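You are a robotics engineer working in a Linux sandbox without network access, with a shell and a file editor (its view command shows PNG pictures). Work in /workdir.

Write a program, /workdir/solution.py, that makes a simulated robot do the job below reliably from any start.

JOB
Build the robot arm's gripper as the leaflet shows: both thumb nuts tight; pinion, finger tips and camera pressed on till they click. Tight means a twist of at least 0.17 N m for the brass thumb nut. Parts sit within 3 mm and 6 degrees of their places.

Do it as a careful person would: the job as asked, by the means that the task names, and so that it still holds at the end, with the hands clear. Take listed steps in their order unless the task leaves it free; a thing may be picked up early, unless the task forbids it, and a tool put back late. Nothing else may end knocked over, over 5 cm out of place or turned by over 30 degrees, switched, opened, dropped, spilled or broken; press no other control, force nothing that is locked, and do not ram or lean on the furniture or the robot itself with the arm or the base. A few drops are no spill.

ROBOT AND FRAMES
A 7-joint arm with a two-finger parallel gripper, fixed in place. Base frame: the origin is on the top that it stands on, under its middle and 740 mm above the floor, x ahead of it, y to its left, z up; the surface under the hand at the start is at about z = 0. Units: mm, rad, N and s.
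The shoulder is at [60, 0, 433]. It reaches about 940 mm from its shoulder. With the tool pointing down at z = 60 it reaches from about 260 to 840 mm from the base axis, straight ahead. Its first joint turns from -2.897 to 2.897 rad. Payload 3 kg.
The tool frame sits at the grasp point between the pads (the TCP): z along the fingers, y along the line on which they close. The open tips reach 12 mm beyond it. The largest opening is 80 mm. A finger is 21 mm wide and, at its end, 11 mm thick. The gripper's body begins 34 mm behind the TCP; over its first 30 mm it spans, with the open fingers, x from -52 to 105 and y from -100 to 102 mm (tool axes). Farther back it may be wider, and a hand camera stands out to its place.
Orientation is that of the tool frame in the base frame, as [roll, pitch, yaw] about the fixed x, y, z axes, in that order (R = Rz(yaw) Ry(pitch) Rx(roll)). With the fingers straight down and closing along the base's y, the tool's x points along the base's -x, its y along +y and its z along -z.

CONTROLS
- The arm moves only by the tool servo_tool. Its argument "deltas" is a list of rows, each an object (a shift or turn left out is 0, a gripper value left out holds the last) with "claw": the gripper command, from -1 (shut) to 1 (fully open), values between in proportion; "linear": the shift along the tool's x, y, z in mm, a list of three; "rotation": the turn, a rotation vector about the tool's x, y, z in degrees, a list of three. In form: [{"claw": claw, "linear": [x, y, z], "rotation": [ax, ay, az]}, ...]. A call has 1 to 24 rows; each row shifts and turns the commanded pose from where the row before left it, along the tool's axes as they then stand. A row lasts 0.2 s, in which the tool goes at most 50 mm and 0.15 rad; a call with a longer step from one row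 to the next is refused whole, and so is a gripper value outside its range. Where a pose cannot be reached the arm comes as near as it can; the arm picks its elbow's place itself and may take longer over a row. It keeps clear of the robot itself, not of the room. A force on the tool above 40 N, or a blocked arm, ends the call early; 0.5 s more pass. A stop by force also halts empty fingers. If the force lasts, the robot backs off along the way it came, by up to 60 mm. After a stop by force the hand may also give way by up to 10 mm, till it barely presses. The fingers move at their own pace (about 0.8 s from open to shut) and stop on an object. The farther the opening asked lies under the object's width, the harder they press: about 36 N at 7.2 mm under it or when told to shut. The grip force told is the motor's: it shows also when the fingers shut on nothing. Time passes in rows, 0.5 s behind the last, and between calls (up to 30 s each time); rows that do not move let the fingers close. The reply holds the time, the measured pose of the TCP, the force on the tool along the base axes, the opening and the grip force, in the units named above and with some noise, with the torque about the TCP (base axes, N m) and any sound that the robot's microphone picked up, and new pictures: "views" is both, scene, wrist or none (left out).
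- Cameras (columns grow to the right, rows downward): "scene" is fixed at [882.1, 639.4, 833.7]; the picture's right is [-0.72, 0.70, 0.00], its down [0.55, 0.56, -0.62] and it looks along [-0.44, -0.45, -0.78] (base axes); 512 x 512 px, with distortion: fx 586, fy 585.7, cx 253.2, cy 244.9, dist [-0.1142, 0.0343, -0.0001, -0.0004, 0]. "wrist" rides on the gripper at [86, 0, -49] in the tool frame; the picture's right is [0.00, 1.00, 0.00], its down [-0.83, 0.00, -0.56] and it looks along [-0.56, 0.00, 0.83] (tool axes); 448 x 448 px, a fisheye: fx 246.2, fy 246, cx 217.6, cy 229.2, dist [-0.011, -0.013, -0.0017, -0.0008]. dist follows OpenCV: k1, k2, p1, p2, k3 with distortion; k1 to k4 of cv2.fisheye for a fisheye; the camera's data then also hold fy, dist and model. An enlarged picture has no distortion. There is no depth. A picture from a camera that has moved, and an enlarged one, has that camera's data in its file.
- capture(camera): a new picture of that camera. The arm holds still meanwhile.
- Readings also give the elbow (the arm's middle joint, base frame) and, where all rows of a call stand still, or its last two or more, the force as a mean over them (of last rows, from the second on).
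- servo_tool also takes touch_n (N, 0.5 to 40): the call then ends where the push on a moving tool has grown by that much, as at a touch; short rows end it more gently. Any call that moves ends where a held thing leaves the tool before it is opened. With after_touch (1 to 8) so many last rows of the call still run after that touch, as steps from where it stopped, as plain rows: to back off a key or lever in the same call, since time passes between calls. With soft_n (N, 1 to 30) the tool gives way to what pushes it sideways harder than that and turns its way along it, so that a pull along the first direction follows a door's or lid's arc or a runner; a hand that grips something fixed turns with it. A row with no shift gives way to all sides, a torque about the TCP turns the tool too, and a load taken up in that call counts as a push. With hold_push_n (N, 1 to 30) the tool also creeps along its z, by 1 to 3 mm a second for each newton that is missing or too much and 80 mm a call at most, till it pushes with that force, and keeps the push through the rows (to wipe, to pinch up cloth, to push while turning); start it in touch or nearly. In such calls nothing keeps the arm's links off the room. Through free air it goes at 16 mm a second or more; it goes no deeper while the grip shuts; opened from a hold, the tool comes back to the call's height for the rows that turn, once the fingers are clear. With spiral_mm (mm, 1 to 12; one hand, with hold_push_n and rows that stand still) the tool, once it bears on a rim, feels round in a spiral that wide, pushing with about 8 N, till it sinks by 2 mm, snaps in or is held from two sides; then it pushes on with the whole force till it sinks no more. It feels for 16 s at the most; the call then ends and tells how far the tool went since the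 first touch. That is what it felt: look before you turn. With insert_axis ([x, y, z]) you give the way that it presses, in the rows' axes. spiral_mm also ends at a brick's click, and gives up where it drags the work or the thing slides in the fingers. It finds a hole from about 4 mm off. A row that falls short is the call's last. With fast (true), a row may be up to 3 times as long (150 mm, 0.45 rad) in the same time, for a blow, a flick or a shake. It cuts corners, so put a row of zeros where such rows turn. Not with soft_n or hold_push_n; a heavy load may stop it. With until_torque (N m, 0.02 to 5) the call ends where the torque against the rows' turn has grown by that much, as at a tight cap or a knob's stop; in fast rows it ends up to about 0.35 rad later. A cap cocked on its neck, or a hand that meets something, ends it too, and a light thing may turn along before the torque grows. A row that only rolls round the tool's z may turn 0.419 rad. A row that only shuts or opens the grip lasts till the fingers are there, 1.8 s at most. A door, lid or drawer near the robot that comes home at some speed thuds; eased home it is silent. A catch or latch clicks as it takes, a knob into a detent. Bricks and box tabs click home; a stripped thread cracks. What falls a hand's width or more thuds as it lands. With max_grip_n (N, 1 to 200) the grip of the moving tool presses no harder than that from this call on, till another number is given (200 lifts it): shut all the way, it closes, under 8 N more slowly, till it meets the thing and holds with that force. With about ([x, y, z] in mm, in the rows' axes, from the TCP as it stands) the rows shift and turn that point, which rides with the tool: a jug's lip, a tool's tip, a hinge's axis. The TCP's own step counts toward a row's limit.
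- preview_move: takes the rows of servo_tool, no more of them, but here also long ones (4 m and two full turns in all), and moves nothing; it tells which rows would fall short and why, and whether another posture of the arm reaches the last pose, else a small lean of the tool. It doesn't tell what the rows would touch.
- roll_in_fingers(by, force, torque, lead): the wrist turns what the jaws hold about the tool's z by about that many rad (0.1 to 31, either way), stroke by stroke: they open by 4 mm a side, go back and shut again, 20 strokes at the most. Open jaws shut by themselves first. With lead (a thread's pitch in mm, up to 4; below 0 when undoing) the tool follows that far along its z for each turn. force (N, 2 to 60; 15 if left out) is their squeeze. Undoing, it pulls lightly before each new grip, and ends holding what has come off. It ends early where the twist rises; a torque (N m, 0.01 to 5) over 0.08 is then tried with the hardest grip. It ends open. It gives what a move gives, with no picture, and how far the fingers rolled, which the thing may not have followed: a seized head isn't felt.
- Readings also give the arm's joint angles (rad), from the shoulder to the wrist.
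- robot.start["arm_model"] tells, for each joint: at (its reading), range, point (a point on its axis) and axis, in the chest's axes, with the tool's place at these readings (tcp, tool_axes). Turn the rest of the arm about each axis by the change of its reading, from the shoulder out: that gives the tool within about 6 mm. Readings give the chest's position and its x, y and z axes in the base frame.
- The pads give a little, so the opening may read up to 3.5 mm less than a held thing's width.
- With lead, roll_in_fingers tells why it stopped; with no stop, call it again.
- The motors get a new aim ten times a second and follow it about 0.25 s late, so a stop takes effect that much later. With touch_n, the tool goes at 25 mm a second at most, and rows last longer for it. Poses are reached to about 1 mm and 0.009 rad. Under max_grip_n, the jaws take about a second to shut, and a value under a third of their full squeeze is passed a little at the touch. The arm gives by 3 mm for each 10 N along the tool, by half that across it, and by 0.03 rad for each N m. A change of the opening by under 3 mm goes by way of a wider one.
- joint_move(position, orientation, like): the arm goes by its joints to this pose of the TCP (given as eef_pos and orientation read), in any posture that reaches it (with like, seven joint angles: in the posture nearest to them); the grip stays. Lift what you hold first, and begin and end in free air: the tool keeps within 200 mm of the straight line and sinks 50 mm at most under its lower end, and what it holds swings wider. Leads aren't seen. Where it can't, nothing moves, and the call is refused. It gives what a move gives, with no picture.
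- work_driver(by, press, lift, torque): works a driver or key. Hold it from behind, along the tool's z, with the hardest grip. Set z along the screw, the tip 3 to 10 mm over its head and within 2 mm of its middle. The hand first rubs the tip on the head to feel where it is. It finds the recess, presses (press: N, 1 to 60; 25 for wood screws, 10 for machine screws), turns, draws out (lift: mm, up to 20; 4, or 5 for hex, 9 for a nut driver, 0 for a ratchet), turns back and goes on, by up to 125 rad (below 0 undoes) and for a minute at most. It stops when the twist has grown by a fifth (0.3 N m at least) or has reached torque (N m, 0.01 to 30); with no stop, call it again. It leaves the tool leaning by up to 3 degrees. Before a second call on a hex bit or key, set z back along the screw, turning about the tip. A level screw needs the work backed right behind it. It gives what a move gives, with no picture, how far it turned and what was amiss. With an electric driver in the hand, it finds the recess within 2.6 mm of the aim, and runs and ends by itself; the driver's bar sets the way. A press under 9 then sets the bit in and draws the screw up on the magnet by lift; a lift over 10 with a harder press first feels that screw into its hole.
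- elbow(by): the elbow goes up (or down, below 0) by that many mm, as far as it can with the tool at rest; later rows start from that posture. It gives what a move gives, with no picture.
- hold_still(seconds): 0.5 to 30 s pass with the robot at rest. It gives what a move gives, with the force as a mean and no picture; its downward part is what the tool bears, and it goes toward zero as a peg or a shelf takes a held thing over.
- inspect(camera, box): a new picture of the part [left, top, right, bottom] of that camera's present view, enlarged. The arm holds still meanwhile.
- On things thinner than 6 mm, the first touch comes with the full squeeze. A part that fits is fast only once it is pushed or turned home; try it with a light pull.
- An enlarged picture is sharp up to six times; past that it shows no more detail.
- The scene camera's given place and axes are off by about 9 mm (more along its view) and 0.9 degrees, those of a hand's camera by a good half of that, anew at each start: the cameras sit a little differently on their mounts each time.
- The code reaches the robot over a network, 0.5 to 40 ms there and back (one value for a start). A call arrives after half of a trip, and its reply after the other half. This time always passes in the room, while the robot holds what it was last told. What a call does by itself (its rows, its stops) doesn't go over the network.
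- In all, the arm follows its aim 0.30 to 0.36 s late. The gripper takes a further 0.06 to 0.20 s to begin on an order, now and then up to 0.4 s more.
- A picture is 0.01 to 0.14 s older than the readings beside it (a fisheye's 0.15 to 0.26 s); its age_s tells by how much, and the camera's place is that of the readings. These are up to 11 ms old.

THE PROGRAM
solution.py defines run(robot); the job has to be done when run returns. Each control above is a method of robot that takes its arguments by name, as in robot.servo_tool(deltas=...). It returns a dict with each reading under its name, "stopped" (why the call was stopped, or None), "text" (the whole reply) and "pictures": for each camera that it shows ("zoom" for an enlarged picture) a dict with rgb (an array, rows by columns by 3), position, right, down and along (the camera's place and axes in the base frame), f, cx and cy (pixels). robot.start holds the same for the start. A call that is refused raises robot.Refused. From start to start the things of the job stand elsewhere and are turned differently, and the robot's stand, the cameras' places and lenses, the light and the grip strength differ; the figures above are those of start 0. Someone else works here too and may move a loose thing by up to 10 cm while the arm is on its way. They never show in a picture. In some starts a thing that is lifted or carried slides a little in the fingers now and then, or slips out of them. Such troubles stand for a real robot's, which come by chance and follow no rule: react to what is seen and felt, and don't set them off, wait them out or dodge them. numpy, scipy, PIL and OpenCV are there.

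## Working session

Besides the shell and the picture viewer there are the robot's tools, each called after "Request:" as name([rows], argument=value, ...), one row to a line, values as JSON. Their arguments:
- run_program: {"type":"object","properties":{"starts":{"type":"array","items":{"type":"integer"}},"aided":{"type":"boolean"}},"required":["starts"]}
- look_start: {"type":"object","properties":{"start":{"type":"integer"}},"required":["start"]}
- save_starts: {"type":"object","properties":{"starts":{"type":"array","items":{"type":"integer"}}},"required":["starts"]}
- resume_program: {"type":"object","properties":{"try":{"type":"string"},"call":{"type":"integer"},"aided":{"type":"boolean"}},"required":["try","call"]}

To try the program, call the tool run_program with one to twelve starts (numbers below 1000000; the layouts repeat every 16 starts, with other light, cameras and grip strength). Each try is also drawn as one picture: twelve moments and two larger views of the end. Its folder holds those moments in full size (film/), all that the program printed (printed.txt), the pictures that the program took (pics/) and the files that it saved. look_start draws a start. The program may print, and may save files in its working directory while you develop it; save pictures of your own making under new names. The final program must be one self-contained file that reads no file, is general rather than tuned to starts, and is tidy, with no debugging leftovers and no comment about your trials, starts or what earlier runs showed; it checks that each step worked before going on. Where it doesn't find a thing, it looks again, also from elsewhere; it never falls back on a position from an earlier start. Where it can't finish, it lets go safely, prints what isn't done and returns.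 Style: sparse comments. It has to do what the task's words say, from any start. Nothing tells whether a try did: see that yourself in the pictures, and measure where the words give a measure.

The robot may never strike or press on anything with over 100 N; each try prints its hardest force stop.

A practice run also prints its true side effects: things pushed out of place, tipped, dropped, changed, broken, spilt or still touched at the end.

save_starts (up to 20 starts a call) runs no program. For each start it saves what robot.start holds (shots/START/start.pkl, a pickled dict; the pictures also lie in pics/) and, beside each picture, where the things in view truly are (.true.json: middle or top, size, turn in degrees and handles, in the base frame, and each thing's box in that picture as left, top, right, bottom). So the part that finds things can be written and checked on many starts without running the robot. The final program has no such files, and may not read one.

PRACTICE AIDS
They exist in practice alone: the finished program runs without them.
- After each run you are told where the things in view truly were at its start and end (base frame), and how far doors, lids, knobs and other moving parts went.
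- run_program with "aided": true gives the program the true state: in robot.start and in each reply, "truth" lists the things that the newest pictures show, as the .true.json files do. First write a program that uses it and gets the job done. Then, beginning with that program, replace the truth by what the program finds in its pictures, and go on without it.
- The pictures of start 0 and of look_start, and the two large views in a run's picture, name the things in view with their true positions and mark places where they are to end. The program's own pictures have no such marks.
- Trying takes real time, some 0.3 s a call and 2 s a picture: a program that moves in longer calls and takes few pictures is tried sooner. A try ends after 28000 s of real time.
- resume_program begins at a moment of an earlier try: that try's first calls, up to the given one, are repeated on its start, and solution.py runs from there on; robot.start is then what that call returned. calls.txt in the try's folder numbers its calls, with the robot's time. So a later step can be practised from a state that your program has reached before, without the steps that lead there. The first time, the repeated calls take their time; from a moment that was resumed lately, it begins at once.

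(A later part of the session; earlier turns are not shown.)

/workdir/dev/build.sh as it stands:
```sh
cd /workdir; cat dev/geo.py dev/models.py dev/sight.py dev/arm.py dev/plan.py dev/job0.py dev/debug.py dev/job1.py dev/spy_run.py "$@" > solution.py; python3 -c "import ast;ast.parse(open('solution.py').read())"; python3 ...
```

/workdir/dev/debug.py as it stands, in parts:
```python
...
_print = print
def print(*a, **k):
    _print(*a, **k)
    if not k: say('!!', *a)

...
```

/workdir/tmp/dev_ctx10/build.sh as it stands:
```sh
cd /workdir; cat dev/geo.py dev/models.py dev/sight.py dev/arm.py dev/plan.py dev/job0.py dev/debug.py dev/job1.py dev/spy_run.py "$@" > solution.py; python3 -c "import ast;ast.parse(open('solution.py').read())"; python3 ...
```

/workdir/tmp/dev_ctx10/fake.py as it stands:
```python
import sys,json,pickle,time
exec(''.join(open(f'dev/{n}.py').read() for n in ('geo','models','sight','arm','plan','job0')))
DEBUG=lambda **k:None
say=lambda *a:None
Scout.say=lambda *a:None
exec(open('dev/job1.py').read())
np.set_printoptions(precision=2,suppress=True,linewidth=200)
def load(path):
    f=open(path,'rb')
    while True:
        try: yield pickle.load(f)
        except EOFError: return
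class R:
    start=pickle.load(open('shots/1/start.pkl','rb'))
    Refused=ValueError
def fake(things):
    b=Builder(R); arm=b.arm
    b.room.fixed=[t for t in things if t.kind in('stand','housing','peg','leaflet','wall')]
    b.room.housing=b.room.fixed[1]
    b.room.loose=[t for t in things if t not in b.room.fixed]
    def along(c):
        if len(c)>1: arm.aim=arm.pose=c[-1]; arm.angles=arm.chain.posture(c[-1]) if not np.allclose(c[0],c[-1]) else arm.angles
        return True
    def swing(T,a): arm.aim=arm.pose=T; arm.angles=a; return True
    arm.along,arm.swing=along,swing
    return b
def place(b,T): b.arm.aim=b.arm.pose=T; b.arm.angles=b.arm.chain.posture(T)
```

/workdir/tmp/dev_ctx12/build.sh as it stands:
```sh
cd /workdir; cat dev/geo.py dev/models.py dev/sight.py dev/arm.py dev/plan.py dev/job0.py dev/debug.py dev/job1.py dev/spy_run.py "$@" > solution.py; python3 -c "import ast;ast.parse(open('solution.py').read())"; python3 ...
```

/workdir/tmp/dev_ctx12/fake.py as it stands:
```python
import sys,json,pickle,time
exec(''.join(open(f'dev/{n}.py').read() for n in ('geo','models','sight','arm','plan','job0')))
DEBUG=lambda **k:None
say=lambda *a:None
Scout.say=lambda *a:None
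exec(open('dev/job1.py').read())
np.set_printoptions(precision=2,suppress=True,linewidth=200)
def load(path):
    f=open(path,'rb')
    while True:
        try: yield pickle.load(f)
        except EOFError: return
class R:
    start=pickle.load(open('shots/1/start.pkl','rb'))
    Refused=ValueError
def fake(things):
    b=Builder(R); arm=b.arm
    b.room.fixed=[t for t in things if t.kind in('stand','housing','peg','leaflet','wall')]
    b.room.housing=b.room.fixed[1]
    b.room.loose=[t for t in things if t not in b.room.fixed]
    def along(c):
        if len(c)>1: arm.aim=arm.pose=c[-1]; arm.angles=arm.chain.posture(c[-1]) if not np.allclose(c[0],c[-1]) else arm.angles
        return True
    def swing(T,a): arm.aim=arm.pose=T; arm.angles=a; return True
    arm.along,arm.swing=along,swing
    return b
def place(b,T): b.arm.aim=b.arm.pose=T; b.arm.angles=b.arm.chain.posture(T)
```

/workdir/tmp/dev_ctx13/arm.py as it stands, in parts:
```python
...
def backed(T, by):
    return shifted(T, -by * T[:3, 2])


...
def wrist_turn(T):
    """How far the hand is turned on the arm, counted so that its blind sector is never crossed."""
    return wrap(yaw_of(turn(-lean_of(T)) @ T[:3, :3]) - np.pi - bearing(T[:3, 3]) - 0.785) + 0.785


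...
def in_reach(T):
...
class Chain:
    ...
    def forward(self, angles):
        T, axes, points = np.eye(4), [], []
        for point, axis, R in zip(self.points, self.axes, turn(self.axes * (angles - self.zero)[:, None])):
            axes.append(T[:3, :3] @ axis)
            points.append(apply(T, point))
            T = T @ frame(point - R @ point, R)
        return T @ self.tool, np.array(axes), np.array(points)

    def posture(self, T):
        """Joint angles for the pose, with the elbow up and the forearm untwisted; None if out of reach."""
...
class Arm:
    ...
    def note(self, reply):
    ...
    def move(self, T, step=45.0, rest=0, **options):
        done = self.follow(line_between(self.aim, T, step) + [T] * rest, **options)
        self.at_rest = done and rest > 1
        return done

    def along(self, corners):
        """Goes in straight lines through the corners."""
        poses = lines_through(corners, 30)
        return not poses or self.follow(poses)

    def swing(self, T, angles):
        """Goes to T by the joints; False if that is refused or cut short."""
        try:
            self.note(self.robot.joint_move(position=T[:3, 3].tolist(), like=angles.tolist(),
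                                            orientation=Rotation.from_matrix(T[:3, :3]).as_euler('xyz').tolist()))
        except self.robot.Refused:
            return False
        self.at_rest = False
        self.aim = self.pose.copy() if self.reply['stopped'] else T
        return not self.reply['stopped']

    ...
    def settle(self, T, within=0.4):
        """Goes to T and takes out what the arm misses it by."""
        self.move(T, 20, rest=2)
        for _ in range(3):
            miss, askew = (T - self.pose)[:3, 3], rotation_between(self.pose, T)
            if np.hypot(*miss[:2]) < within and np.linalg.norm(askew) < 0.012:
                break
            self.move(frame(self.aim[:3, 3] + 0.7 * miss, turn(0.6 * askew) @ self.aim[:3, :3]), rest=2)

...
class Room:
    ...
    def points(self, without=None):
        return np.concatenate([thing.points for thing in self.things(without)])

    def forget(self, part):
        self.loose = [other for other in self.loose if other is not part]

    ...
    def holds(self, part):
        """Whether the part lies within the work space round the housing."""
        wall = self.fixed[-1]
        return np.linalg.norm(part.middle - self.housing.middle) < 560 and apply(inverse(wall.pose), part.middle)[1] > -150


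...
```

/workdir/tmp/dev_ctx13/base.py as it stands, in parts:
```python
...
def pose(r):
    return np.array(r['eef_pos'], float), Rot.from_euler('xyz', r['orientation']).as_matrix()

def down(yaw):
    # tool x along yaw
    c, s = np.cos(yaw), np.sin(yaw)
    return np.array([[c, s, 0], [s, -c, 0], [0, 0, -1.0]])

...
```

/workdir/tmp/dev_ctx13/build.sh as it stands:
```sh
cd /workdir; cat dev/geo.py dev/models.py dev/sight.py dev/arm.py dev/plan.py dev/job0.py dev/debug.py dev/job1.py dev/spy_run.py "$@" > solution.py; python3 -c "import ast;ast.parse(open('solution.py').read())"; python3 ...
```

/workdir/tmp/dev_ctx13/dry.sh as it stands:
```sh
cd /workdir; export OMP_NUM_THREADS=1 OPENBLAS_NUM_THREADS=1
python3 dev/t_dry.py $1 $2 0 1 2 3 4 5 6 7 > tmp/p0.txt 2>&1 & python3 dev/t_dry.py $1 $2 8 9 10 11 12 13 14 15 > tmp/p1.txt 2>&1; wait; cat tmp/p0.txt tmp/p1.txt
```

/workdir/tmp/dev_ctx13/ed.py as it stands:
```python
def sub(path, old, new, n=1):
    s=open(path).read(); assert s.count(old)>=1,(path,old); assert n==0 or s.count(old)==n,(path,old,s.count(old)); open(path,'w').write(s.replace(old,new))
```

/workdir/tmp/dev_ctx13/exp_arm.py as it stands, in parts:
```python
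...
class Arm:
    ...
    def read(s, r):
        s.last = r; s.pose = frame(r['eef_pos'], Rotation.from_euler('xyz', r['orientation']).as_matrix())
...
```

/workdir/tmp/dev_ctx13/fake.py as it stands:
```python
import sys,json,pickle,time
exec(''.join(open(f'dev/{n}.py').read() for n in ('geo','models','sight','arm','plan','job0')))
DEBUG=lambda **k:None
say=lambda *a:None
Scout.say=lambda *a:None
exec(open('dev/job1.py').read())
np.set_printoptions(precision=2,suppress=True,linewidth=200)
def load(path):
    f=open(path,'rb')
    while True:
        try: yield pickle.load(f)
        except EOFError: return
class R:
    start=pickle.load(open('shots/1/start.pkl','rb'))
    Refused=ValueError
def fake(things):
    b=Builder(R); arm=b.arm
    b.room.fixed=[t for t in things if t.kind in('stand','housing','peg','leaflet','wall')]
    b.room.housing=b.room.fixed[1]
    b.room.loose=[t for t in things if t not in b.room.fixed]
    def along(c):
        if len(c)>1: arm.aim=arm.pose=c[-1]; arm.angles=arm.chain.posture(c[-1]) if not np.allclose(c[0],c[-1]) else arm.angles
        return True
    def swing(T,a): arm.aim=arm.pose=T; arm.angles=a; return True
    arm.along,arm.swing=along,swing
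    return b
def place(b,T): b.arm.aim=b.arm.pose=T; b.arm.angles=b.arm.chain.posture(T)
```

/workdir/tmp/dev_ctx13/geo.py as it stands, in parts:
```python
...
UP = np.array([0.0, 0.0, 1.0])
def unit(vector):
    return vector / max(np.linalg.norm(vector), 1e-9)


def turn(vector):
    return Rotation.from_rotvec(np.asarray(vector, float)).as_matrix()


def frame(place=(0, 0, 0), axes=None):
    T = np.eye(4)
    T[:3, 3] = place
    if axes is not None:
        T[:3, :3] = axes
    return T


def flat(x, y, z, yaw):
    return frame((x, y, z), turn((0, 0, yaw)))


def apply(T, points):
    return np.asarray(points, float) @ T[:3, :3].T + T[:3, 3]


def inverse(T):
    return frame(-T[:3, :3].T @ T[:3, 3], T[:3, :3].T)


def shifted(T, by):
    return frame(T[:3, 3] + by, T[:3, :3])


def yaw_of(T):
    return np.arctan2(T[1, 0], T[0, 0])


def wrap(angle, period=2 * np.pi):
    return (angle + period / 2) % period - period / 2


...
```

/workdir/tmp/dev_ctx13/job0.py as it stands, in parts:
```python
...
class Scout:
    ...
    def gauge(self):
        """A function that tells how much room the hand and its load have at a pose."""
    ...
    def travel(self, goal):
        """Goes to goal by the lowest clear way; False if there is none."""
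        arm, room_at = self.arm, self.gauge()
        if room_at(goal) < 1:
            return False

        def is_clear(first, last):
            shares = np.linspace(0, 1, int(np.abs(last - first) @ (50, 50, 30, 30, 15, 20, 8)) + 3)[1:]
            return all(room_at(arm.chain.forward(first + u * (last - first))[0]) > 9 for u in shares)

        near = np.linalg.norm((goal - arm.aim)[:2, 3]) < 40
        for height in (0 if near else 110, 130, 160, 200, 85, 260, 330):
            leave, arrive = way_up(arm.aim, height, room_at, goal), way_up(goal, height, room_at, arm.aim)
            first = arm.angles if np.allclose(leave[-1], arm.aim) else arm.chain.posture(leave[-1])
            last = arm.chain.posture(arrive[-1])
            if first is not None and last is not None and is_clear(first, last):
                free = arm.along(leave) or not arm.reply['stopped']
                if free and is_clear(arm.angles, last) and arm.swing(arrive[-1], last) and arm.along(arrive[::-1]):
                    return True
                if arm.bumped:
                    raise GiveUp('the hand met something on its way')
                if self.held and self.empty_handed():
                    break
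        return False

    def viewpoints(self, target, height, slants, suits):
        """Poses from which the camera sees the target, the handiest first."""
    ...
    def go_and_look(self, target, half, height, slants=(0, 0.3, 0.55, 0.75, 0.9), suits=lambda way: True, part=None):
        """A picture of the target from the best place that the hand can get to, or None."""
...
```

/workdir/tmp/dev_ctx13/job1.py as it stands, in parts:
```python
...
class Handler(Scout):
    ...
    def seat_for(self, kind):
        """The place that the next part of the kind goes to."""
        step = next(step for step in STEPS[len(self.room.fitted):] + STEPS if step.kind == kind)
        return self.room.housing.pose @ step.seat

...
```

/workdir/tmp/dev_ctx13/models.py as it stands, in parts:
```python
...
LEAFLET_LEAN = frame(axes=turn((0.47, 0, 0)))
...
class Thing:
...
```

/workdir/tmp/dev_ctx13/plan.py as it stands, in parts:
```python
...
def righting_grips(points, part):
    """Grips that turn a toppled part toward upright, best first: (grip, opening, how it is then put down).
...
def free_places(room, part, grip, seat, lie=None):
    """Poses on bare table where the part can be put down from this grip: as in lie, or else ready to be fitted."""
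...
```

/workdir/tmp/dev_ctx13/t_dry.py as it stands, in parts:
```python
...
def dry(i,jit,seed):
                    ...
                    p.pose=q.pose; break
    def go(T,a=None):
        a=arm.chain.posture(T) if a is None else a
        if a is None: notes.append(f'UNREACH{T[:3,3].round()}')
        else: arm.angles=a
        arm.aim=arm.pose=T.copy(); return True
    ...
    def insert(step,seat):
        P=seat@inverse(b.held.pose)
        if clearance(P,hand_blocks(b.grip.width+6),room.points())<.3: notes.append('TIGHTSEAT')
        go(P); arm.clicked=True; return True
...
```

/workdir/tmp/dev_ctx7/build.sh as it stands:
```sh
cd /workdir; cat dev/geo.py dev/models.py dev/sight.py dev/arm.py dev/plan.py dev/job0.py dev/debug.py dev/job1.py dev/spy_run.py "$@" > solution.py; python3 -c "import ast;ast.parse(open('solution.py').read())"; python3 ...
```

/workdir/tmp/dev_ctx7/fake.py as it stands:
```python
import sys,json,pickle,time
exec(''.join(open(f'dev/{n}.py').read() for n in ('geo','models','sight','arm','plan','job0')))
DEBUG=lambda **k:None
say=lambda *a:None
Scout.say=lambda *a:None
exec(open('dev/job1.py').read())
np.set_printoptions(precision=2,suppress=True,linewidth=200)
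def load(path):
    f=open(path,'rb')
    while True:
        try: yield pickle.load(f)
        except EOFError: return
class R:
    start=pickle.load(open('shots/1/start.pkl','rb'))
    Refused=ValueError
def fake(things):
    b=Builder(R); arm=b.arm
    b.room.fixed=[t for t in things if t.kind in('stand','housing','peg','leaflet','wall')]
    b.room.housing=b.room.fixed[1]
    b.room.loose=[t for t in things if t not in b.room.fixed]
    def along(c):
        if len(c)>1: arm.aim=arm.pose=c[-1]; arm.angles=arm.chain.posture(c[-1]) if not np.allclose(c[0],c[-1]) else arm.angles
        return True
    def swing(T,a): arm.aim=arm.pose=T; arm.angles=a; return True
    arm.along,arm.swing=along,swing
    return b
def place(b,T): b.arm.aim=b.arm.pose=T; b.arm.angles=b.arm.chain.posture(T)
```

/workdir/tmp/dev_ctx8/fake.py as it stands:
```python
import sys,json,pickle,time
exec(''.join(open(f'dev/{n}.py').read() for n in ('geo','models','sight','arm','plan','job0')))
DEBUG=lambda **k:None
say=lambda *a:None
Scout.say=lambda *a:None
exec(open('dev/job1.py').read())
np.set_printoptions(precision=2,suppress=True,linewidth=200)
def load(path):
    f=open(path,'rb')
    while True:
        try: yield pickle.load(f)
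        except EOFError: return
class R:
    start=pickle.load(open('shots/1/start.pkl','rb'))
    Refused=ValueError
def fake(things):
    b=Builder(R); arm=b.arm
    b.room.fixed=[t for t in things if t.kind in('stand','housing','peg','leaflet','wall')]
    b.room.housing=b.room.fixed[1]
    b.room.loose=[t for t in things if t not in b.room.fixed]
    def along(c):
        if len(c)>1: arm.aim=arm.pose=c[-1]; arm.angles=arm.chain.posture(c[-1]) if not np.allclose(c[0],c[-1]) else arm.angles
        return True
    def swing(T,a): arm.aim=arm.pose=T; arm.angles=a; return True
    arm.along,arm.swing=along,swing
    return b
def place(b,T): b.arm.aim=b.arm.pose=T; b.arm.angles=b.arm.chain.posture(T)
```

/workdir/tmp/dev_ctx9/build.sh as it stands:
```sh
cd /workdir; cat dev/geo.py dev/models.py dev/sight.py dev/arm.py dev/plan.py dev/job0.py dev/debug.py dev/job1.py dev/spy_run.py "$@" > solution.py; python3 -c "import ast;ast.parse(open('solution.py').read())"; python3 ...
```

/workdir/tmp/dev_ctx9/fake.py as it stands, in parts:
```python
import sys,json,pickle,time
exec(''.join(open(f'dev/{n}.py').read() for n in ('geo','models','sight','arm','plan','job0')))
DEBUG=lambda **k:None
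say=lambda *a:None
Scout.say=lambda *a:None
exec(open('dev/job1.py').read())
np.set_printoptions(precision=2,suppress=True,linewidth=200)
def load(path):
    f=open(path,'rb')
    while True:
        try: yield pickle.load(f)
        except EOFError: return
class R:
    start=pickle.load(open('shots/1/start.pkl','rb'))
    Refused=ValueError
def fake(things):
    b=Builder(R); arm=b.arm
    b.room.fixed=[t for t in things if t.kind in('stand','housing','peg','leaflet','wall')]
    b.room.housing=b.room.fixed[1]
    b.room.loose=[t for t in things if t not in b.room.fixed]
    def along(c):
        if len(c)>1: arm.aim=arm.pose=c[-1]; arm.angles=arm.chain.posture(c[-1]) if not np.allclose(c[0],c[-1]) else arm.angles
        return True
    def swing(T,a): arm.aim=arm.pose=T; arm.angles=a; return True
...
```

```bash
cd /workdir && cat > tmp/t502.py <<'EOF'
exec(open('dev/fake.py').read())
LAY=pickle.load(open('dev/layouts.pkl','rb')); d=LAY[6]
housing=Thing('housing',d['H']); leaflet=Thing('leaflet',d['L'])
print(leaflet.pose[:3,3], np.degrees(yaw_of(leaflet.pose)), apply(leaflet.pose @ inverse(LEAFLET_LEAN), (0, -96.5, 0)))
leaflet.pose=flat(476,128,0,np.radians(-1)+np.pi*(abs(wrap(yaw_of(leaflet.pose)))>1.5))@frame((0,96.5,0))@LEAFLET_LEAN
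back=apply(inverse(housing.pose),leaflet.pose[:3,3])[1]
things=[Thing('stand',np.eye(4)),housing,Thing('peg',d['H']),leaflet,Thing('wall',housing.pose@flat(0,back,0,np.pi*(back>0)))]+[Thing(*p[:2]) for p in d['parts'] if p[0]!='servo']
# servo on its side, shaft pointing along +x rotated 20 deg, from picture 080
z=np.array([np.cos(np.radians(20.3)),np.sin(np.radians(20.3)),0]); x=np.array([-z[1],z[0],0]); A=np.c_[x,np.cross(z,x),z]
servo=Thing('servo',frame((232,-76,10),A)@frame((10,0,-23.1)))
print(servo.middle)
b=fake(things+[servo]); room=b.room; arm=b.arm
room.bare=cv2.morphologyEx(d['bare'].astype(np.uint8),cv2.MORPH_CLOSE,np.ones((41,41),np.uint8))>0
if __name__=='__main__':
  seat=b.seat_for('servo')
  for grip,opening,lie in islice(righting_grips(room.points(servo),servo),15):
    ps=list(islice(free_places(room,servo,grip,seat,lie),8))
    T=servo.pose@grip.pose
    print(grip.note,len(ps),T[:3,2],T[:3,3])
    if ps: break
  room.forget(servo); b.grip=grip; b.held=Thing('servo',inverse(grip.square)); arm.width=grip.width-1
  place(b,shifted(backed(T,15),5*UP)); print(arm.angles)
  log=[]
  def swing(T,a): log.append((arm.aim.copy(),arm.angles.copy(),T.copy(),a.copy())); print(arm.aim[:3,3].round(),arm.angles,'->',T[:3,3].round(),T[:3,2],a); return False
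  arm.swing=swing
  for p in ps[:2]: b.travel(shifted(p@inverse(b.held.pose),25*UP))
  pickle.dump(log,open('tmp/log502.pkl','wb'))
  for slants in ((0.55,0.75,0.3),):
    room.loose.append(servo); b.held=None; arm.width=60
    g=b.gauge()
    for h in (160,200,240):
      print(h,[(np.round(unit(servo.middle-e),2).tolist(),round(g(T))) for e,T in b.viewpoints(servo.middle,h,slants,lambda w:True)])
EOF
python3 tmp/t502.py
```

```text
[474.32  31.51   0.  ] 179.0 [476. 128.   0.]
[232. -76.  10.]
(np.float64(0.47), 'lean', np.float64(0.9), 'left', np.float64(0.12)) 8 [-0.73 -0.27 -0.62] [224.41 -78.81  25.55]
[ 0.17  0.69 -0.22  2.65 -0.3   0.68 -0.1 ]
[235. -75. 112.] [ 0.17  0.4  -0.25  2.76 -0.34  0.85 -0.11] -> [284. -89. 115.] [-0.29  0.44 -0.85] [-0.73  0.27  0.23  2.83  0.36  0.57 -3.  ]
[235. -75. 136.] [ 0.17  0.3  -0.25  2.79 -0.36  0.92 -0.11] -> [284. -89. 139.] [-0.29  0.44 -0.85] [-0.71  0.17  0.21  2.85  0.37  0.65 -2.99]
[235. -75. 172.] [ 0.16  0.15 -0.25  2.82 -0.37  1.04 -0.12] -> [284. -89. 163.] [-0.29  0.44 -0.85] [-0.7   0.06  0.2   2.87  0.36  0.74 -2.98]
[235. -75. 208.] [ 0.14  0.   -0.23  2.84 -0.38  1.17 -0.14] -> [284. -89. 211.] [-0.29  0.44 -0.85] [-0.68 -0.13  0.17  2.89  0.34  0.91 -2.94]
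[235. -75. 208.] [ 0.14  0.   -0.23  2.84 -0.38  1.17 -0.14] -> [284. -89.  91.] [-0.29  0.44 -0.85] [-0.74  0.38  0.23  2.8   0.35  0.49 -3.01]
[235. -75. 268.] [ 0.12 -0.22 -0.21  2.85 -0.37  1.39 -0.17] -> [284. -89. 271.] [-0.29  0.44 -0.85] [-0.67 -0.35  0.14  2.87  0.3   1.14 -2.9 ]
[235. -75. 340.] [ 0.11 -0.43 -0.17  2.8  -0.35  1.64 -0.23] -> [284. -89. 331.] [-0.29  0.44 -0.85] [-0.66 -0.5   0.11  2.81  0.27  1.35 -2.86]
[235. -75. 340.] [ 0.11 -0.43 -0.17  2.8  -0.35  1.64 -0.23] -> [309. -89. 115.] [-0.29  0.44 -0.85] [-0.71  0.3   0.24  2.77  0.36  0.6  -2.96]
[235. -75. 340.] [ 0.11 -0.43 -0.17  2.8  -0.35  1.64 -0.23] -> [309. -89. 139.] [-0.29  0.44 -0.85] [-0.7   0.2   0.23  2.79  0.36  0.67 -2.95]
[235. -75. 340.] [ 0.11 -0.43 -0.17  2.8  -0.35  1.64 -0.23] -> [309. -89. 163.] [-0.29  0.44 -0.85] [-0.69  0.1   0.22  2.81  0.36  0.75 -2.94]
[235. -75. 340.] [ 0.11 -0.43 -0.17  2.8  -0.35  1.64 -0.23] -> [309. -89. 211.] [-0.29  0.44 -0.85] [-0.67 -0.08  0.2   2.82  0.35  0.92 -2.91]
[235. -75. 340.] [ 0.11 -0.43 -0.17  2.8  -0.35  1.64 -0.23] -> [309. -89.  91.] [-0.29  0.44 -0.85] [-0.72  0.4   0.24  2.74  0.34  0.53 -2.97]
[235. -75. 340.] [ 0.11 -0.43 -0.17  2.8  -0.35  1.64 -0.23] -> [309. -89. 271.] [-0.29  0.44 -0.85] [-0.65 -0.28  0.16  2.81  0.32  1.13 -2.87]
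[235. -75. 340.] [ 0.11 -0.43 -0.17  2.8  -0.35  1.64 -0.23] -> [309. -89. 331.] [-0.29  0.44 -0.85] [-0.64 -0.43  0.13  2.75  0.29  1.33 -2.83]
160 [([-0.48, 0.48, -0.73], 15), ([-0.68, 0.0, -0.73], 15)]
200 [([-0.48, 0.48, -0.73], 15), ([-0.68, 0.0, -0.73], 15)]
240 [([0.0, 0.68, -0.73], 15), ([-0.48, 0.48, -0.73], 15), ([-0.68, 0.0, -0.73], 15), ([0.0, 0.68, -0.73], 15), ([-0.48, -0.48, -0.73], 0)]
```

```bash
cd /workdir && python3 - <<'EOF'
import pickle
log=pickle.load(open('tmp/log502.pkl','rb'))
L=[[x.round(5).tolist() for x in log[i]] for i in (1,3,6,8,13)]
open('tmp/x.py','w').write(f'''
L = {L}
def run(robot):
    arm = Arm(robot)
    def jm(T, a):
        T = np.array(T)
        try:
            r = robot.joint_move(position=T[:3, 3].tolist(), like=list(a), orientation=Rotation.from_matrix(T[:3, :3]).as_euler('xyz').tolist())
            _print('ok', r['eef_pos'], r['joint angles'], r['stopped'])
        except robot.Refused as why:
            _print('refused', T[:3, 3].round(), str(why)[:300])
    jm(frame((400, -150, 330), down(np.pi)), [-.4, 0, 0, 2.5, 0, .6, -.3])
    for A, a, B, b in L:
        jm(A, a); jm(B, b)
        _print()
''')
EOF
sh dev/build.sh tmp/x.py
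```

```text
(no output)
```

Request:
run_program(starts=[502], aided=true)

```text
start 502: the program ran to its end; ended at 45 s after 11 calls; force stops 0; side effects: none; picture: runs/070_start502/film.png
truly, at the start (base frame, mm): black gripper servo middle [253.0, -130.0, 23.0], turned -5.0 degrees; blue toothed jaw middle [442.0, -215.0, 29.0], turned 173.0 degrees; blue toothed jaw middle [548.0, -218.0, 29.0], turned 0.0 degrees; grey bridge plate middle [618.0, -75.0, 8.0], turned 34.0 degrees; orange pinion middle [312.0, -194.0, 6.0], turned -170.0 degrees; red finger tip middle [599.0, -165.0, 12.0], turned 135.0 degrees; red finger tip middle [811.0, -153.0, 12.0], turned -56.0 degrees; brass thumb nut middle [682.0, -185.0, 7.0], turned -40.0 degrees; brass thumb nut middle [494.0, -271.0, 7.0], turned -92.0 degrees; green camera middle [648.0, -277.0, 14.0], turned -105.0 degrees; leaflet middle [476.0, 128.0, 133.0], turned -1.0 degrees
truly, at the end (base frame, mm): black gripper servo middle [253.0, -130.0, 23.0], turned -5.0 degrees; blue toothed jaw middle [442.0, -215.0, 29.0], turned 173.0 degrees; blue toothed jaw middle [548.0, -218.0, 29.0], turned 0.0 degrees; grey bridge plate middle [618.0, -75.0, 8.0], turned 34.0 degrees; orange pinion middle [312.0, -194.0, 6.0], turned -170.0 degrees; red finger tip middle [599.0, -165.0, 12.0], turned 135.0 degrees; red finger tip middle [811.0, -153.0, 12.0], turned -56.0 degrees; brass thumb nut middle [682.0, -185.0, 7.0], turned -40.0 degrees; brass thumb nut middle [494.0, -271.0, 7.0], turned -92.0 degrees; green camera middle [648.0, -277.0, 14.0], turned -105.0 degrees; leaflet middle [476.0, 128.0, 133.0], turned -1.0 degrees
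ok [399.7, -149.9, 329.8] [-0.407, -0.384, -0.01, 2.761, -0.003, 0.764, -0.414] None
ok [235.6, -74.9, 135.7] [0.129, 0.302, -0.222, 2.791, -0.37, 0.925, -0.101] None
ok [284.1, -88.3, 139.0] [-0.677, 0.166, 0.182, 2.852, 0.377, 0.653, -3.004] None

ok [235.1, -74.5, 207.9] [-0.147, 0.003, 0.051, 2.845, -0.377, 1.169, -0.136] None
ok [283.9, -88.7, 210.5] [-0.623, -0.131, 0.113, 2.887, 0.328, 0.913, -2.934] None

ok [234.9, -74.6, 339.3] [0.072, -0.431, -0.129, 2.803, -0.344, 1.634, -0.237] None
ok [284.3, -88.4, 330.5] [-0.599, -0.499, 0.052, 2.813, 0.25, 1.346, -2.833] None

ok [235.7, -74.7, 339.9] [0.072, -0.424, -0.127, 2.798, -0.344, 1.637, -0.236] None
ok [309.3, -88.5, 139.4] [-0.677, 0.199, 0.213, 2.789, 0.363, 0.675, -2.95] None

ok [235.1, -74.8, 340.3] [0.087, -0.433, -0.147, 2.801, -0.349, 1.637, -0.23] None
ok [308.6, -88.8, 330.4] [-0.616, -0.426, 0.106, 2.754, 0.286, 1.328, -2.822] None
```

```bash
cd /workdir && python3 - <<'EOF'
import pickle
log=pickle.load(open('tmp/log502.pkl','rb'))
A,a,B,b=[x.round(5).tolist() for x in log[1]]
open('tmp/x.py','w').write(f'''
A, a, B = np.array({A}), {a}, np.array({B})
def run(robot):
    arm = Arm(robot)
    def jm(T, a=None):
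        a = arm.chain.posture(T) if a is None else a
        if a is None: _print('no posture'); return
        try:
            t = arm.reply['time']
            arm.note(robot.joint_move(position=T[:3, 3].tolist(), like=list(a), orientation=Rotation.from_matrix(T[:3, :3]).as_euler('xyz').tolist()))
            arm.aim = T
            return round(arm.reply['time'] - t, 1)
        except robot.Refused as why:
            _print('refused', T[:3, 3].round(), np.round(a, 2), str(why)[:250])
    jm(frame((400, -150, 330), down(np.pi)))
    arm.grip(36)
    G = flat(253, -130, 0, np.radians(-5)) @ frame((0, 0, 42.5), down(np.pi)) @ frame(axes=turn((0, 0.3, 0)))
    jm(backed(G, 70)); arm.move(G, 10); arm.grip(0); arm.move(backed(G, 70), 10)
    _print('width', arm.width)
    for spin in np.arange(-7, 7) * np.pi / 7:
        T = frame(B[:3, 3], turn((0, 0, spin)) @ B[:3, :3])
        if in_reach(T) and in_reach(backed(T, 60)):
            jm(shifted(A, -50 * UP)); arm.move(A, 30)
            _print(round(spin, 2), round(wrist_turn(T), 2), arm.angles, jm(T), arm.width)
    jm(backed(G, 70)); arm.move(G, 10, touch_n=4); arm.grip(36); arm.move(backed(G, 70), 10)
''')
EOF
sh dev/build.sh tmp/x.py; python3 - <<'EOF'
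import glob,re
for d in ('runs/067_start502','runs/066_start502'):
    calls=[l.split() for l in open(d+'/calls.txt') if l.split()[-1] in('inspect','capture')]
    pics=sorted({int(re.search(r'(\d+)_',f.split('/')[-1])[1]) for f in glob.glob(d+'/pics/*.png')})[1:]
    print([(int(c[0]),p-int(c[0])) for c,p in zip(calls,pics)][:26])
EOF
```

```text
[(5, 1), (8, 2), (11, 2), (14, 3), (17, 3), (20, 4), (23, 5), (26, 5), (29, 6), (32, 6), (35, 7), (38, 8), (43, 9), (61, 13), (66, 14), (73, 15), (78, 17), (90, 19), (93, 20), (98, 21), (105, 22), (111, 23), (124, 24), (127, 25), (132, 25), (138, 26)]
[(5, 1), (8, 2), (11, 2), (14, 3), (17, 3), (20, 4), (23, 5), (26, 5), (29, 6), (32, 6), (35, 7), (38, 8), (43, 9), (54, 11), (57, 12), (60, 13), (65, 15), (89, 79), (92, 79), (95, 79), (98, 80), (101, 80), (104, 80), (107, 81), (110, 81), (113, 81)]
```

Request:
run_program(starts=[502], aided=true)

```text
start 502: the program ran to its end; ended at 30 s after 22 calls; force stops 0; side effects: none; picture: runs/071_start502/film.png
truly, at the start (base frame, mm): black gripper servo middle [253.0, -130.0, 23.0], turned -5.0 degrees; blue toothed jaw middle [442.0, -215.0, 29.0], turned 173.0 degrees; blue toothed jaw middle [548.0, -218.0, 29.0], turned 0.0 degrees; grey bridge plate middle [618.0, -75.0, 8.0], turned 34.0 degrees; orange pinion middle [312.0, -194.0, 6.0], turned -170.0 degrees; red finger tip middle [599.0, -165.0, 12.0], turned 135.0 degrees; red finger tip middle [811.0, -153.0, 12.0], turned -56.0 degrees; brass thumb nut middle [682.0, -185.0, 7.0], turned -40.0 degrees; brass thumb nut middle [494.0, -271.0, 7.0], turned -92.0 degrees; green camera middle [648.0, -277.0, 14.0], turned -105.0 degrees; leaflet middle [476.0, 128.0, 133.0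], turned -1.0 degrees
truly, at the end (base frame, mm): black gripper servo middle [253.0, -129.0, 23.0], turned -5.0 degrees; blue toothed jaw middle [442.0, -215.0, 29.0], turned 173.0 degrees; blue toothed jaw middle [548.0, -218.0, 29.0], turned 0.0 degrees; grey bridge plate middle [618.0, -75.0, 8.0], turned 34.0 degrees; orange pinion middle [312.0, -194.0, 6.0], turned -170.0 degrees; red finger tip middle [599.0, -165.0, 12.0], turned 135.0 degrees; red finger tip middle [811.0, -153.0, 12.0], turned -56.0 degrees; brass thumb nut middle [682.0, -185.0, 7.0], turned -40.0 degrees; brass thumb nut middle [494.0, -271.0, 7.0], turned -92.0 degrees; green camera middle [648.0, -277.0, 14.0], turned -105.0 degrees; leaflet middle [476.0, 128.0, 133.0], turned -1.0 degrees; notebook middle [50.0, 220.0, 7.0], turned 84.0 degrees
width 18.7
refused [284. -89. 139.] [-0.93  0.15  0.38  2.9   0.71  0.58 -2.94] it found no way there; nothing moved
-0.45 2.08 [ 0.161  0.3   -0.25   2.793 -0.36   0.922 -0.113] None 18.7
refused [284. -89. 139.] [-0.71  0.17  0.21  2.85  0.36  0.65 -2.99] it found no way there; nothing moved
0.0 2.53 [ 0.159  0.3   -0.246  2.793 -0.358  0.923 -0.113] None 18.7
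refused [284. -89. 139.] [-0.47  0.18  0.06  2.82  0.09  0.69 -3.1 ] it found no way there; nothing moved
0.45 2.98 [ 0.155  0.307 -0.246  2.793 -0.36   0.916 -0.112] None 18.7
refused [284. -89. 139.] [-0.22  0.18 -0.1   2.83 -0.16  0.68 -3.22] it found no way there; nothing moved
0.9 3.42 [ 0.155  0.302 -0.244  2.793 -0.361  0.92  -0.112] None 18.7
```

```bash
cd /workdir && python3 - <<'EOF'
s=open('tmp/x.py').read()
i=s.index("    for spin in"); j=s.index("    jm(backed(G, 70)); arm.move(G, 10, touch_n")
s=s[:i]+'''    for out in ((0, 0, 0), (50, -50, 0), (100, -100, 40), (200, -150, 80)):
        A2, B2 = shifted(A, out), shifted(B, out)
        _print('out', out, jm(A2), jm(B2))
        if not np.allclose(arm.aim, B2):
            first, last = arm.angles, arm.chain.posture(B2)
            for u in (0.25, 0.5, 0.75, 1):
                q = first + u * (last - first)
                T = arm.chain.forward(q)[0]
                _print('  hop', u, T[:3, 3].round(), T[:3, 2].round(2), jm(T, q))
    _print('lines', jm(A), arm.move(B, 30), arm.angles, arm.pose[:3, 3], arm.reply['stopped'])
'''+s[j:]
s=s.replace("str(why)[:250]","str(why)[:30]")
open('tmp/x.py','w').write(s)
EOF
sh dev/build.sh tmp/x.py
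```

```text
(no output)
```

Request:
run_program(starts=[502], aided=true)

```text
start 502: the program ran to its end; ended at 36 s after 24 calls; force stops 0; side effects: none; picture: runs/072_start502/film.png
truly, at the start (base frame, mm): black gripper servo middle [253.0, -130.0, 23.0], turned -5.0 degrees; blue toothed jaw middle [442.0, -215.0, 29.0], turned 173.0 degrees; blue toothed jaw middle [548.0, -218.0, 29.0], turned 0.0 degrees; grey bridge plate middle [618.0, -75.0, 8.0], turned 34.0 degrees; orange pinion middle [312.0, -194.0, 6.0], turned -170.0 degrees; red finger tip middle [599.0, -165.0, 12.0], turned 135.0 degrees; red finger tip middle [811.0, -153.0, 12.0], turned -56.0 degrees; brass thumb nut middle [682.0, -185.0, 7.0], turned -40.0 degrees; brass thumb nut middle [494.0, -271.0, 7.0], turned -92.0 degrees; green camera middle [648.0, -277.0, 14.0], turned -105.0 degrees; leaflet middle [476.0, 128.0, 133.0], turned -1.0 degrees
truly, at the end (base frame, mm): black gripper servo middle [253.0, -131.0, 23.0], turned -5.0 degrees; blue toothed jaw middle [442.0, -215.0, 29.0], turned 173.0 degrees; blue toothed jaw middle [548.0, -218.0, 29.0], turned 0.0 degrees; grey bridge plate middle [618.0, -75.0, 8.0], turned 34.0 degrees; orange pinion middle [312.0, -194.0, 6.0], turned -170.0 degrees; red finger tip middle [599.0, -165.0, 12.0], turned 135.0 degrees; red finger tip middle [811.0, -153.0, 12.0], turned -56.0 degrees; brass thumb nut middle [682.0, -185.0, 7.0], turned -40.0 degrees; brass thumb nut middle [494.0, -271.0, 7.0], turned -92.0 degrees; green camera middle [648.0, -277.0, 14.0], turned -105.0 degrees; leaflet middle [476.0, 128.0, 133.0], turned -1.0 degrees; notebook middle [50.0, 220.0, 7.0],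 turned 84.0 degrees
width 18.7
refused [284. -89. 139.] [-0.71  0.17  0.21  2.85  0.36  0.65 -2.99] it found no way there; nothing
out (0, 0, 0) 1.8 None
  hop 0.25 [240. -62. 131.] [-0.72 -0.03 -0.7 ] 1.9
  hop 0.5 [253. -59. 131.] [-0.62  0.18 -0.76] 1.9
  hop 0.75 [269. -68. 134.] [-0.47  0.34 -0.81] 1.8
  hop 1 [284. -89. 139.] [-0.29  0.44 -0.85] 1.9
refused [ 285. -125.  136.] [ 0.09  0.38 -0.29  2.63 -0.41  0.98 -0.2 ] it found no way there; nothing
out (50, -50, 0) None 1.3
refused [ 335. -175.  176.] [ 0.01  0.35 -0.31  2.47 -0.45  1.14 -0.31] it found no way there; nothing
out (100, -100, 40) None 1.3
refused [ 435. -225.  216.] [-0.04  0.47 -0.29  2.11 -0.42  1.34 -0.45] it found no way there; nothing
out (200, -150, 80) None 1.5
refused [235. -75. 136.] [ 0.17  0.3  -0.25  2.79 -0.36  0.92 -0.11] it found no way there; nothing
lines None True [-0.716  0.164  0.213  2.852  0.365  0.653 -2.993] [284.  -89.3 139.6] None
refused [ 274. -132.  109.] [-0.32  0.25 -0.21  2.93 -0.31  0.25 -0.13] it found no way there; nothing
```

```bash
cd /workdir && python3 - <<'EOF'
import glob,re,os
n=0
for d in sorted(glob.glob('runs/05[4-9]_*')+glob.glob('runs/06[0-7]_*')):
    if not os.path.exists(d+'/calls.txt'): continue
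    calls=[l.split() for l in open(d+'/calls.txt') if l.split()[-1] in('inspect','capture')]
    pics=sorted({int(re.search(r'(\d+)_',f.split('/')[-1])[1]) for f in glob.glob(d+'/pics/*.png')})[1:]
    if not pics: continue
    n+=1
    g=[(c[1],p-int(c[0])) for c,p in zip(calls,pics)]
    j=[(a[0],b[0],b[1]-a[1]) for a,b in zip(g,g[1:]) if b[1]-a[1]>7]
    if j and len(calls)==len(pics): print(d,j[:6])
print(n)
EOF
grep -h "^shift.*lean" runs/06[0-7]_*/say.txt | sed 's/np.float64//g' | sort | uniq -c | sort -rn | head -40
```

```text
runs/054_start210 [('298.6', '493.7', 9)]
runs/061_start134 [('214.4', '237.9', 8), ('256.4', '295.1', 8), ('319.9', '358.5', 14), ('383.6', '421.9', 21), ('452.4', '487.1', 9), ('590.8', '630.9', 8)]
runs/062_start361 [('294.9', '475.1', 8)]
runs/062_start364 [('298.0', '468.7', 8)]
runs/063_start383 [('513.1', '530.4', 14), ('530.4', '543.1', 15)]
runs/064_start390 [('293.6', '477.7', 8)]
runs/064_start393 [('334.8', '519.5', 8)]
runs/065_start396 [('305.1', '499.0', 8)]
runs/065_start399 [('548.2', '576.8', 8)]
runs/065_start402 [('315.6', '496.4', 8)]
runs/065_start406 [('337.6', '539.1', 8)]
runs/066_start502 [('99.1', '155.0', 64)]
runs/066_start508 [('308.4', '492.7', 8)]
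runs/066_start511 [('538.0', '547.5', 14), ('547.5', '560.0', 15), ('570.3', '594.5', 15)]
97
     23 shift pinion ((2.24), 'lean', (0.5), 'left', (1.74))
     11 shift pinion ((2.26), 'lean', (0.9), 'left', (1.69))
      5 shift pinion ((2.27), 'lean', (0.9), 'left', (1.69))
      4 shift servo ((0.76), 'lean', (0.0), 'left', (1.57))
      4 shift servo ((0.47), 'lean', (0.9), 'left', (0.12))
      4 shift servo ((0.46), 'lean', (0.5), 'left', (0.22))
      4 shift pinion ((2.37), 'lean', (0.9), 'left', (1.69))
      4 shift nut ((2.24), 'lean', (0.8), 'left', (1.79))
      4 shift nut ((0.51), 'lean', (0.9), 'left', (0.12))
      3 shift tip ((0.46), 'lean', (0.5), 'left', (0.17))
      3 shift servo ((0.78), 'lean', (0.0), 'left', (1.57))
      3 shift pinion ((0.68), 'lean', (0.4), 'left', (0.27))
      2 shift pinion ((2.51), 'lean', (0.2), 'left', (2.04))
      2 shift pinion ((2.38), 'lean', (0.7), 'left', (1.89))
      2 shift nut ((0.53), 'lean', (0.5), 'left', (0.17))
      2 shift jaw ((0.57), 'lean', (0.5), 'left', (0.27))
      2 shift jaw ((0.37), 'lean', (0.9), 'left', (0.12))
      2 shift camera ((0.42), 'lean', (0.9), 'left', (0.12))
      1 shift tip ((0.81), 'lean', (0.0), 'left', (1.57))
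      1 shift tip ((0.47), 'lean', (0.51), 'left', (0.1))
      1 shift servo ((0.87), 'lean', (0.34), 'left', (1.56))
      1 shift servo ((0.82), 'lean', (0.2), 'left', (1.57))
      1 shift servo ((0.77), 'lean', (0.4), 'left', (0.27))
      1 shift servo ((0.77), 'lean', (0.0), 'left', (1.57))
      1 shift servo ((0.65), 'lean', (0.7), 'left', (0.32))
      1 shift servo ((0.59), 'lean', (0.7), 'left', (0.32))
      1 shift servo ((0.49), 'lean', (0.4), 'left', (0.26))
      1 shift servo ((0.44), 'lean', (0.3), 'left', (0.16))
      1 shift pinion ((2.78), 'lean', (0.1), 'left', (2.14))
      1 shift pinion ((2.41), 'lean', (0.5), 'left', (1.74))
      1 shift pinion ((2.33), 'lean', (0.4), 'left', (1.84))
      1 shift pinion ((2.32), 'lean', (0.4), 'left', (1.84))
      1 shift pinion ((2.2), 'lean', (0.8), 'left', (1.79))
      1 shift pinion ((1.97), 'lean', (0.9), 'left', (1.55))
      1 shift pinion ((0.7), 'lean', (0.3), 'left', (0.34))
      1 shift pinion ((0.52), 'lean', (0.9), 'left', (0.11))
      1 shift nut ((2.51), 'lean', (0.1), 'left', (2.19))
      1 shift nut ((2.42), 'lean', (0.7), 'left', (1.94))
      1 shift nut ((2.37), 'lean', (0.5), 'left', (1.94))
      1 shift nut ((2.34), 'lean', (0.7), 'left', (1.94))
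```

```bash
cd /workdir && cat > tmp/e.py <<'EOF'
import sys; sys.path.insert(0,'dev')
from ed import sub
sub('dev/arm.py', '''    def swing(self, T, angles):
        """Goes to T by the joints; False if that is refused or cut short."""''', '''    def swing(self, T, angles, halvings=0):
        """Goes to T by the joints, where need be in shorter hops; False if that is refused or cut short."""''')
sub('dev/arm.py', '''        except self.robot.Refused:
            return False
        self.at_rest = False''', '''        except self.robot.Refused:
            half = (self.angles + angles) / 2
            return halvings > 0 and self.swing(self.chain.forward(half)[0], half, halvings - 1) and self.swing(T, angles, halvings - 1)
        self.at_rest = False''')
sub('dev/job0.py', '''                if free and is_clear(arm.angles, last) and arm.swing(arrive[-1], last) and arm.along(arrive[::-1]):''',
 '''                if free and is_clear(arm.angles, last) and arm.swing(arrive[-1], last, 3 if self.held else 0) and arm.along(arrive[::-1]):''')
sub('dev/job0.py', '''        for _ in range(3):
            ways = [unit(place - view.pose[:3, 3]) for view in views]
            view = self.go_and_look(place, 85, 160, (0.55, 0.75, 0.3), lambda way: all(way @ other < 0.78 for other in ways), part)
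            views += [view] if view else []
''', '''        for height, alike, wanted in ((160, 0.78, 3), (240, 0.78, 2), (160, 0.92, 2), (240, 0.92, 2)):
            while len(views) < wanted:
                ways = [unit(place - view.pose[:3, 3]) for view in views]
                view = self.go_and_look(place, 85, height, (0.55, 0.75, 0.3), lambda way: all(way @ other < alike for other in ways), part)
                if not view:
                    break
                views.append(view)
''')
sub('dev/fake.py','def swing(T,a):','def swing(T,a,h=0):')
sub('dev/t_dry.py','def go(T,a=None):','def go(T,a=None,h=0):')
EOF
python3 tmp/e.py && cat > tmp/cover.py <<'EOF'
exec(open('dev/fake.py').read())
LAY=pickle.load(open('dev/layouts.pkl','rb'))
for i in map(int,sys.argv[1:]):
    d=LAY[i]
    housing=Thing('housing',d['H']); leaflet=Thing('leaflet',d['L'])
    back=apply(inverse(housing.pose),leaflet.pose[:3,3])[1]
    b=fake([Thing('stand',np.eye(4)),housing,Thing('peg',d['H']),leaflet,Thing('wall',housing.pose@flat(0,back,0,np.pi*(back>0)))])
    bare=cv2.morphologyEx(d['bare'].astype(np.uint8),cv2.MORPH_CLOSE,np.ones((41,41),np.uint8))>0
    tree=cKDTree(b.room.points()[:,:2]); place(b,frame((450,0,330),down(np.pi))); g=b.gauge()
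    print('layout',i)
    ys=np.arange(-600,800,50)
    for x in range(900,-101,-50):
        row=''
        for y in ys:
            p=np.array([x,y,10.])
            if not bare[int(y/5+220),int(x/5+220)] or not b.room.holds(Thing('nut',frame(p))) or apply(inverse(leaflet.pose@inverse(LEAFLET_LEAN)),p)[1]<0: row+='   '; continue
            if tree.query(p[:2])[0]<15: row+=' ##'; continue
            ways=[]; ns=[]
            for h,al,w in ((160,.78,3),(240,.78,2),(160,.92,2),(240,.92,2)):
                while len(ways)<w:
                    o=next(((e,T) for e,T in b.viewpoints(p,h,(.55,.75,.3),lambda way: all(way@o<al for o in ways)) if g(T)>10),None)
                    if o is None: break
                    ways.append(unit(p-o[0]))
                ns.append(len(ways))
            row+='  .' if ns[0]>1 else f' {ns[0]}{ns[-1]}'
        if row.strip(): print(f'{x:4}',row,flush=True)
EOF
export OMP_NUM_THREADS=1; python3 tmp/cover.py 6 7 > tmp/p0.txt & python3 tmp/cover.py 0 15 > tmp/p1.txt; wait; cat tmp/p0.txt tmp/p1.txt
```

```text
layout 6
 900                    12  .  .  .  .  .  .                                             
 850                     . 12  .  .  .  .  .                                             
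 800                     .  .  .  .  .  .  .                                             
 750                     .  .  .  .  .  .  .                                             
 700                     .  .  .  .  .  .  .                                             
 650                     .  .  .  .  .  .  .                                             
 600                     .  . ## ## ##  .  .                                             
 550                     .  . ## ## ##  .  .                                             
 500                     .  . ## ## ##  .  .                                             
 450                     .  . ## ## ##  .  .                                             
 400                     .  .  .  .  .  .  .                                             
 350                     .  .  .  .  .  .  .                                             
 300                     .  .  .  .  .  .  .                                             
 250                     .  .  .  .  . 12  .                                             
 200                     .  .  .  . 12 02 02                                             
 150                     .  .  . 12 ## ## ##                                             
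 100                     .  .  . 02 ## ## ##                                             
  50                     .  .  . 02                                                      
   0                     .  . 12 02                                                      
 -50                           . 12                                                      
layout 7
 900                                                                       00            
 850                                                                    02 01 01         
 800                                                                  . 12 02 01 01      
 750                                                               . 12  . 12 12 01 01   
 700                                                            .  .  . 12  . 12 12 01   
 650                                                         .  .  .  .  . 12  . 12 12 01
 600                                                      .  .  .  .  .  .  . 12  . 12 02
 550                                                   .  .  .  .  .  .  .  .  . 12  .   
 500                                                .  .  .  .  .  .  .  .  .  .  .      
 450                                             .  .  .  . ## ##  .  .  .  .  .         
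 400                                          .  .  .  . ## ## ## ##  .  .  .            
 350                                       .  .  .  .  . ## ## ##  .  .  .               
 300                                   12  .  .  .  .  .  . ##  .  .  .                  
 250                                12 12 12 12  .  .  .  .  .  .  .                     
 200                              . 01 02 02 02 12  .  .  .  .  .                        
 150                             11 ## ## ## ## ## ## ##  .  .                           
 100                             02 ## ## ## ## ## ## ##  .                              
  50                                ## ## ## ## ## ## ##                                 
   0                                               ##                                    
layout 0
 900                                             .  . 12 12  .                           
 850                                          .  .  . 12 12 12 12                        
 800                                       .  .  .  .  .  .  .  .                        
 750                                       .  .  .  .  .  .  .  .                        
 700                                       .  .  .  .  .  .  .  .                        
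 650                                       .  .  .  .  .  .  .  .                        
 600                                       .  .  .  .  .  .  .  .                        
 550                                       .  .  . ## ## ##  .  .                        
 500                                      12  .  . ## ## ##  .  .                        
 450                                      12  .  . ## ## ##  .  .                        
 400                                       .  .  .  .  .  .  .  .                        
 350                                       .  .  .  .  .  .  .  .                        
 300                                       .  .  .  .  .  .  .  .                        
 250                                      12 12  .  .  .  .  .  .                        
 200                                      02 02 12  .  .  .  .  .                        
 150                                      ## ## ## ## ##  .  .  .                        
 100                                                  ##  .  .  .                        
  50                                                  ##  .  .  .                        
   0                                                  ##  .  .  .                        
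 -50                                                  ##  .                              
layout 15
 750                                                                          12 01      
 700                                                                       12 12 12 01   
 650                                                                        .  . 12 12 01
 600                                                                     .  . 12  . 12 02
 550                                                                  .  .  .  . 12  . 12
 500                                                              ##  .  .  .  .  . 12 12
 450                                                               .  .  .  .  .  .  .  .
 400                                                            .  .  .  .  .  .  .  .  .
 350                                                         .  .  . ##  .  .  .  .  .  .
 300                                                         .  . ## ## ##  .  .  .  .  .
 250                                                      .  . ## ## ## ## ##  .  .  .   
 200                                                   .  .  .  . ## ## ##  .  .  .      
 150                                               ## ##  .  .  .  . ##  .  .  .         
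 100                                               ## ##  .  .  .  .  .  .  .            
  50                                               ## ##  .  .  .  .  .  .               
   0                                               ## ##  .  .  .  .  .                  
 -50                                               ## ##  .  .  .  .                     
-100                                               ## ## 12  .  .                        
```

```bash
cd /workdir && cat dev/exp_faults.py; cat dev/rep.py
```

```text
# fault injection: jaw put in 3 mm off, jaws pushed off before a tip, parts let fall beside the housing
_install, _fit, _carry = Builder.install, Builder.fit, Builder.carry
DONE = set()
def install(self, step, seat):
    rng = np.random.default_rng(int(abs(self.arm.force[0]) * 1000 + self.arm.reply['time'] * 10))
    if step.name in ('pinion', 'thumb nut 2', 'finger tip 2', 'camera') and step.name not in DONE:
        DONE.add(step.name)
        for _ in range(30):
            a = rng.uniform(0, 6.28)
            xy = np.array([np.cos(a), np.sin(a)]); xy = xy / np.abs(xy / (84, 58)).max() * 1.0 + xy * rng.uniform(25, 50)
            yaw = yaw_of(self.arm.pose)
            T = frame(apply(self.room.housing.pose, (*xy, 95)), down(yaw) @ turn((0, 0.75, 0)))
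            if in_reach(T) and self.travel(T):
                break
        self.arm.grip(60); self.arm.grip(0)
        say('INJECT drop', xy.round())
        self.check_hold()
    return _install(self, step, seat)
Builder.install = install
_insert = Builder.insert
def insert(self, step, seat):
    if step.name == 'jaw 1' and 'j' not in DONE:
        DONE.add('j'); seat = seat @ flat(-2.9, 0, 0, 0); say('INJECT jaw off')
    return _insert(self, step, seat)
Builder.insert = insert
def fit(self, step):
    global JAW_POST
    if step.name == 'finger tip 1':
        JAW_POST += 5.5; say('INJECT push', self.centre_jaw(1)); JAW_POST -= 5.5
    return _fit(self, step)
Builder.fit = fit
import sys,glob,re
for d in sorted(glob.glob(f'runs/{sys.argv[1]}_*')):
    L=open(d+'/say.txt').read().split('\n')
    ev=[]
    for l in L:
        if l.startswith('tight'): ev.append('T'+l.split()[1])
        elif l.startswith('DROPPED'): ev.append('DROP')
        elif l.startswith(('CENTRED','HANGS')): ev.append(l.split()[0])
        elif l.startswith('INJECT'): ev.append('#'+l.split()[1])
        elif l.startswith('missed'): ev.append('MISS')
        elif l.startswith('SPIRAL'): ev.append('sp')
        elif l.startswith('brisk'): ev.append('b')
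        elif l.endswith('SLID'): ev.append('slid')
        elif l.startswith('examined'):
            m=re.search(r'up \[(.*?)\]',l); ev.append('ex:'+l.split()[1][:3]+(f'({float(m[1].split()[2]):.1f})' if m else '-'))
        elif l.startswith('!!') and 'slipped' not in l and 'is built' not in l: ev.append('<'+l[3:60]+'>')
        elif l.startswith('FINAL'):
            v=re.findall(r'(\w+) ([\d.]+)/(\d+)/(\d+)',l); w=max(v,key=lambda x:float(x[1])); ev.append(f'| n{len(v)} worst {w[0]} {w[1]}mm yaw{max(int(x[2]) for x in v)} tilt{max(int(x[3]) for x in v)}')
    print(d.split('start')[1],*ev)
```

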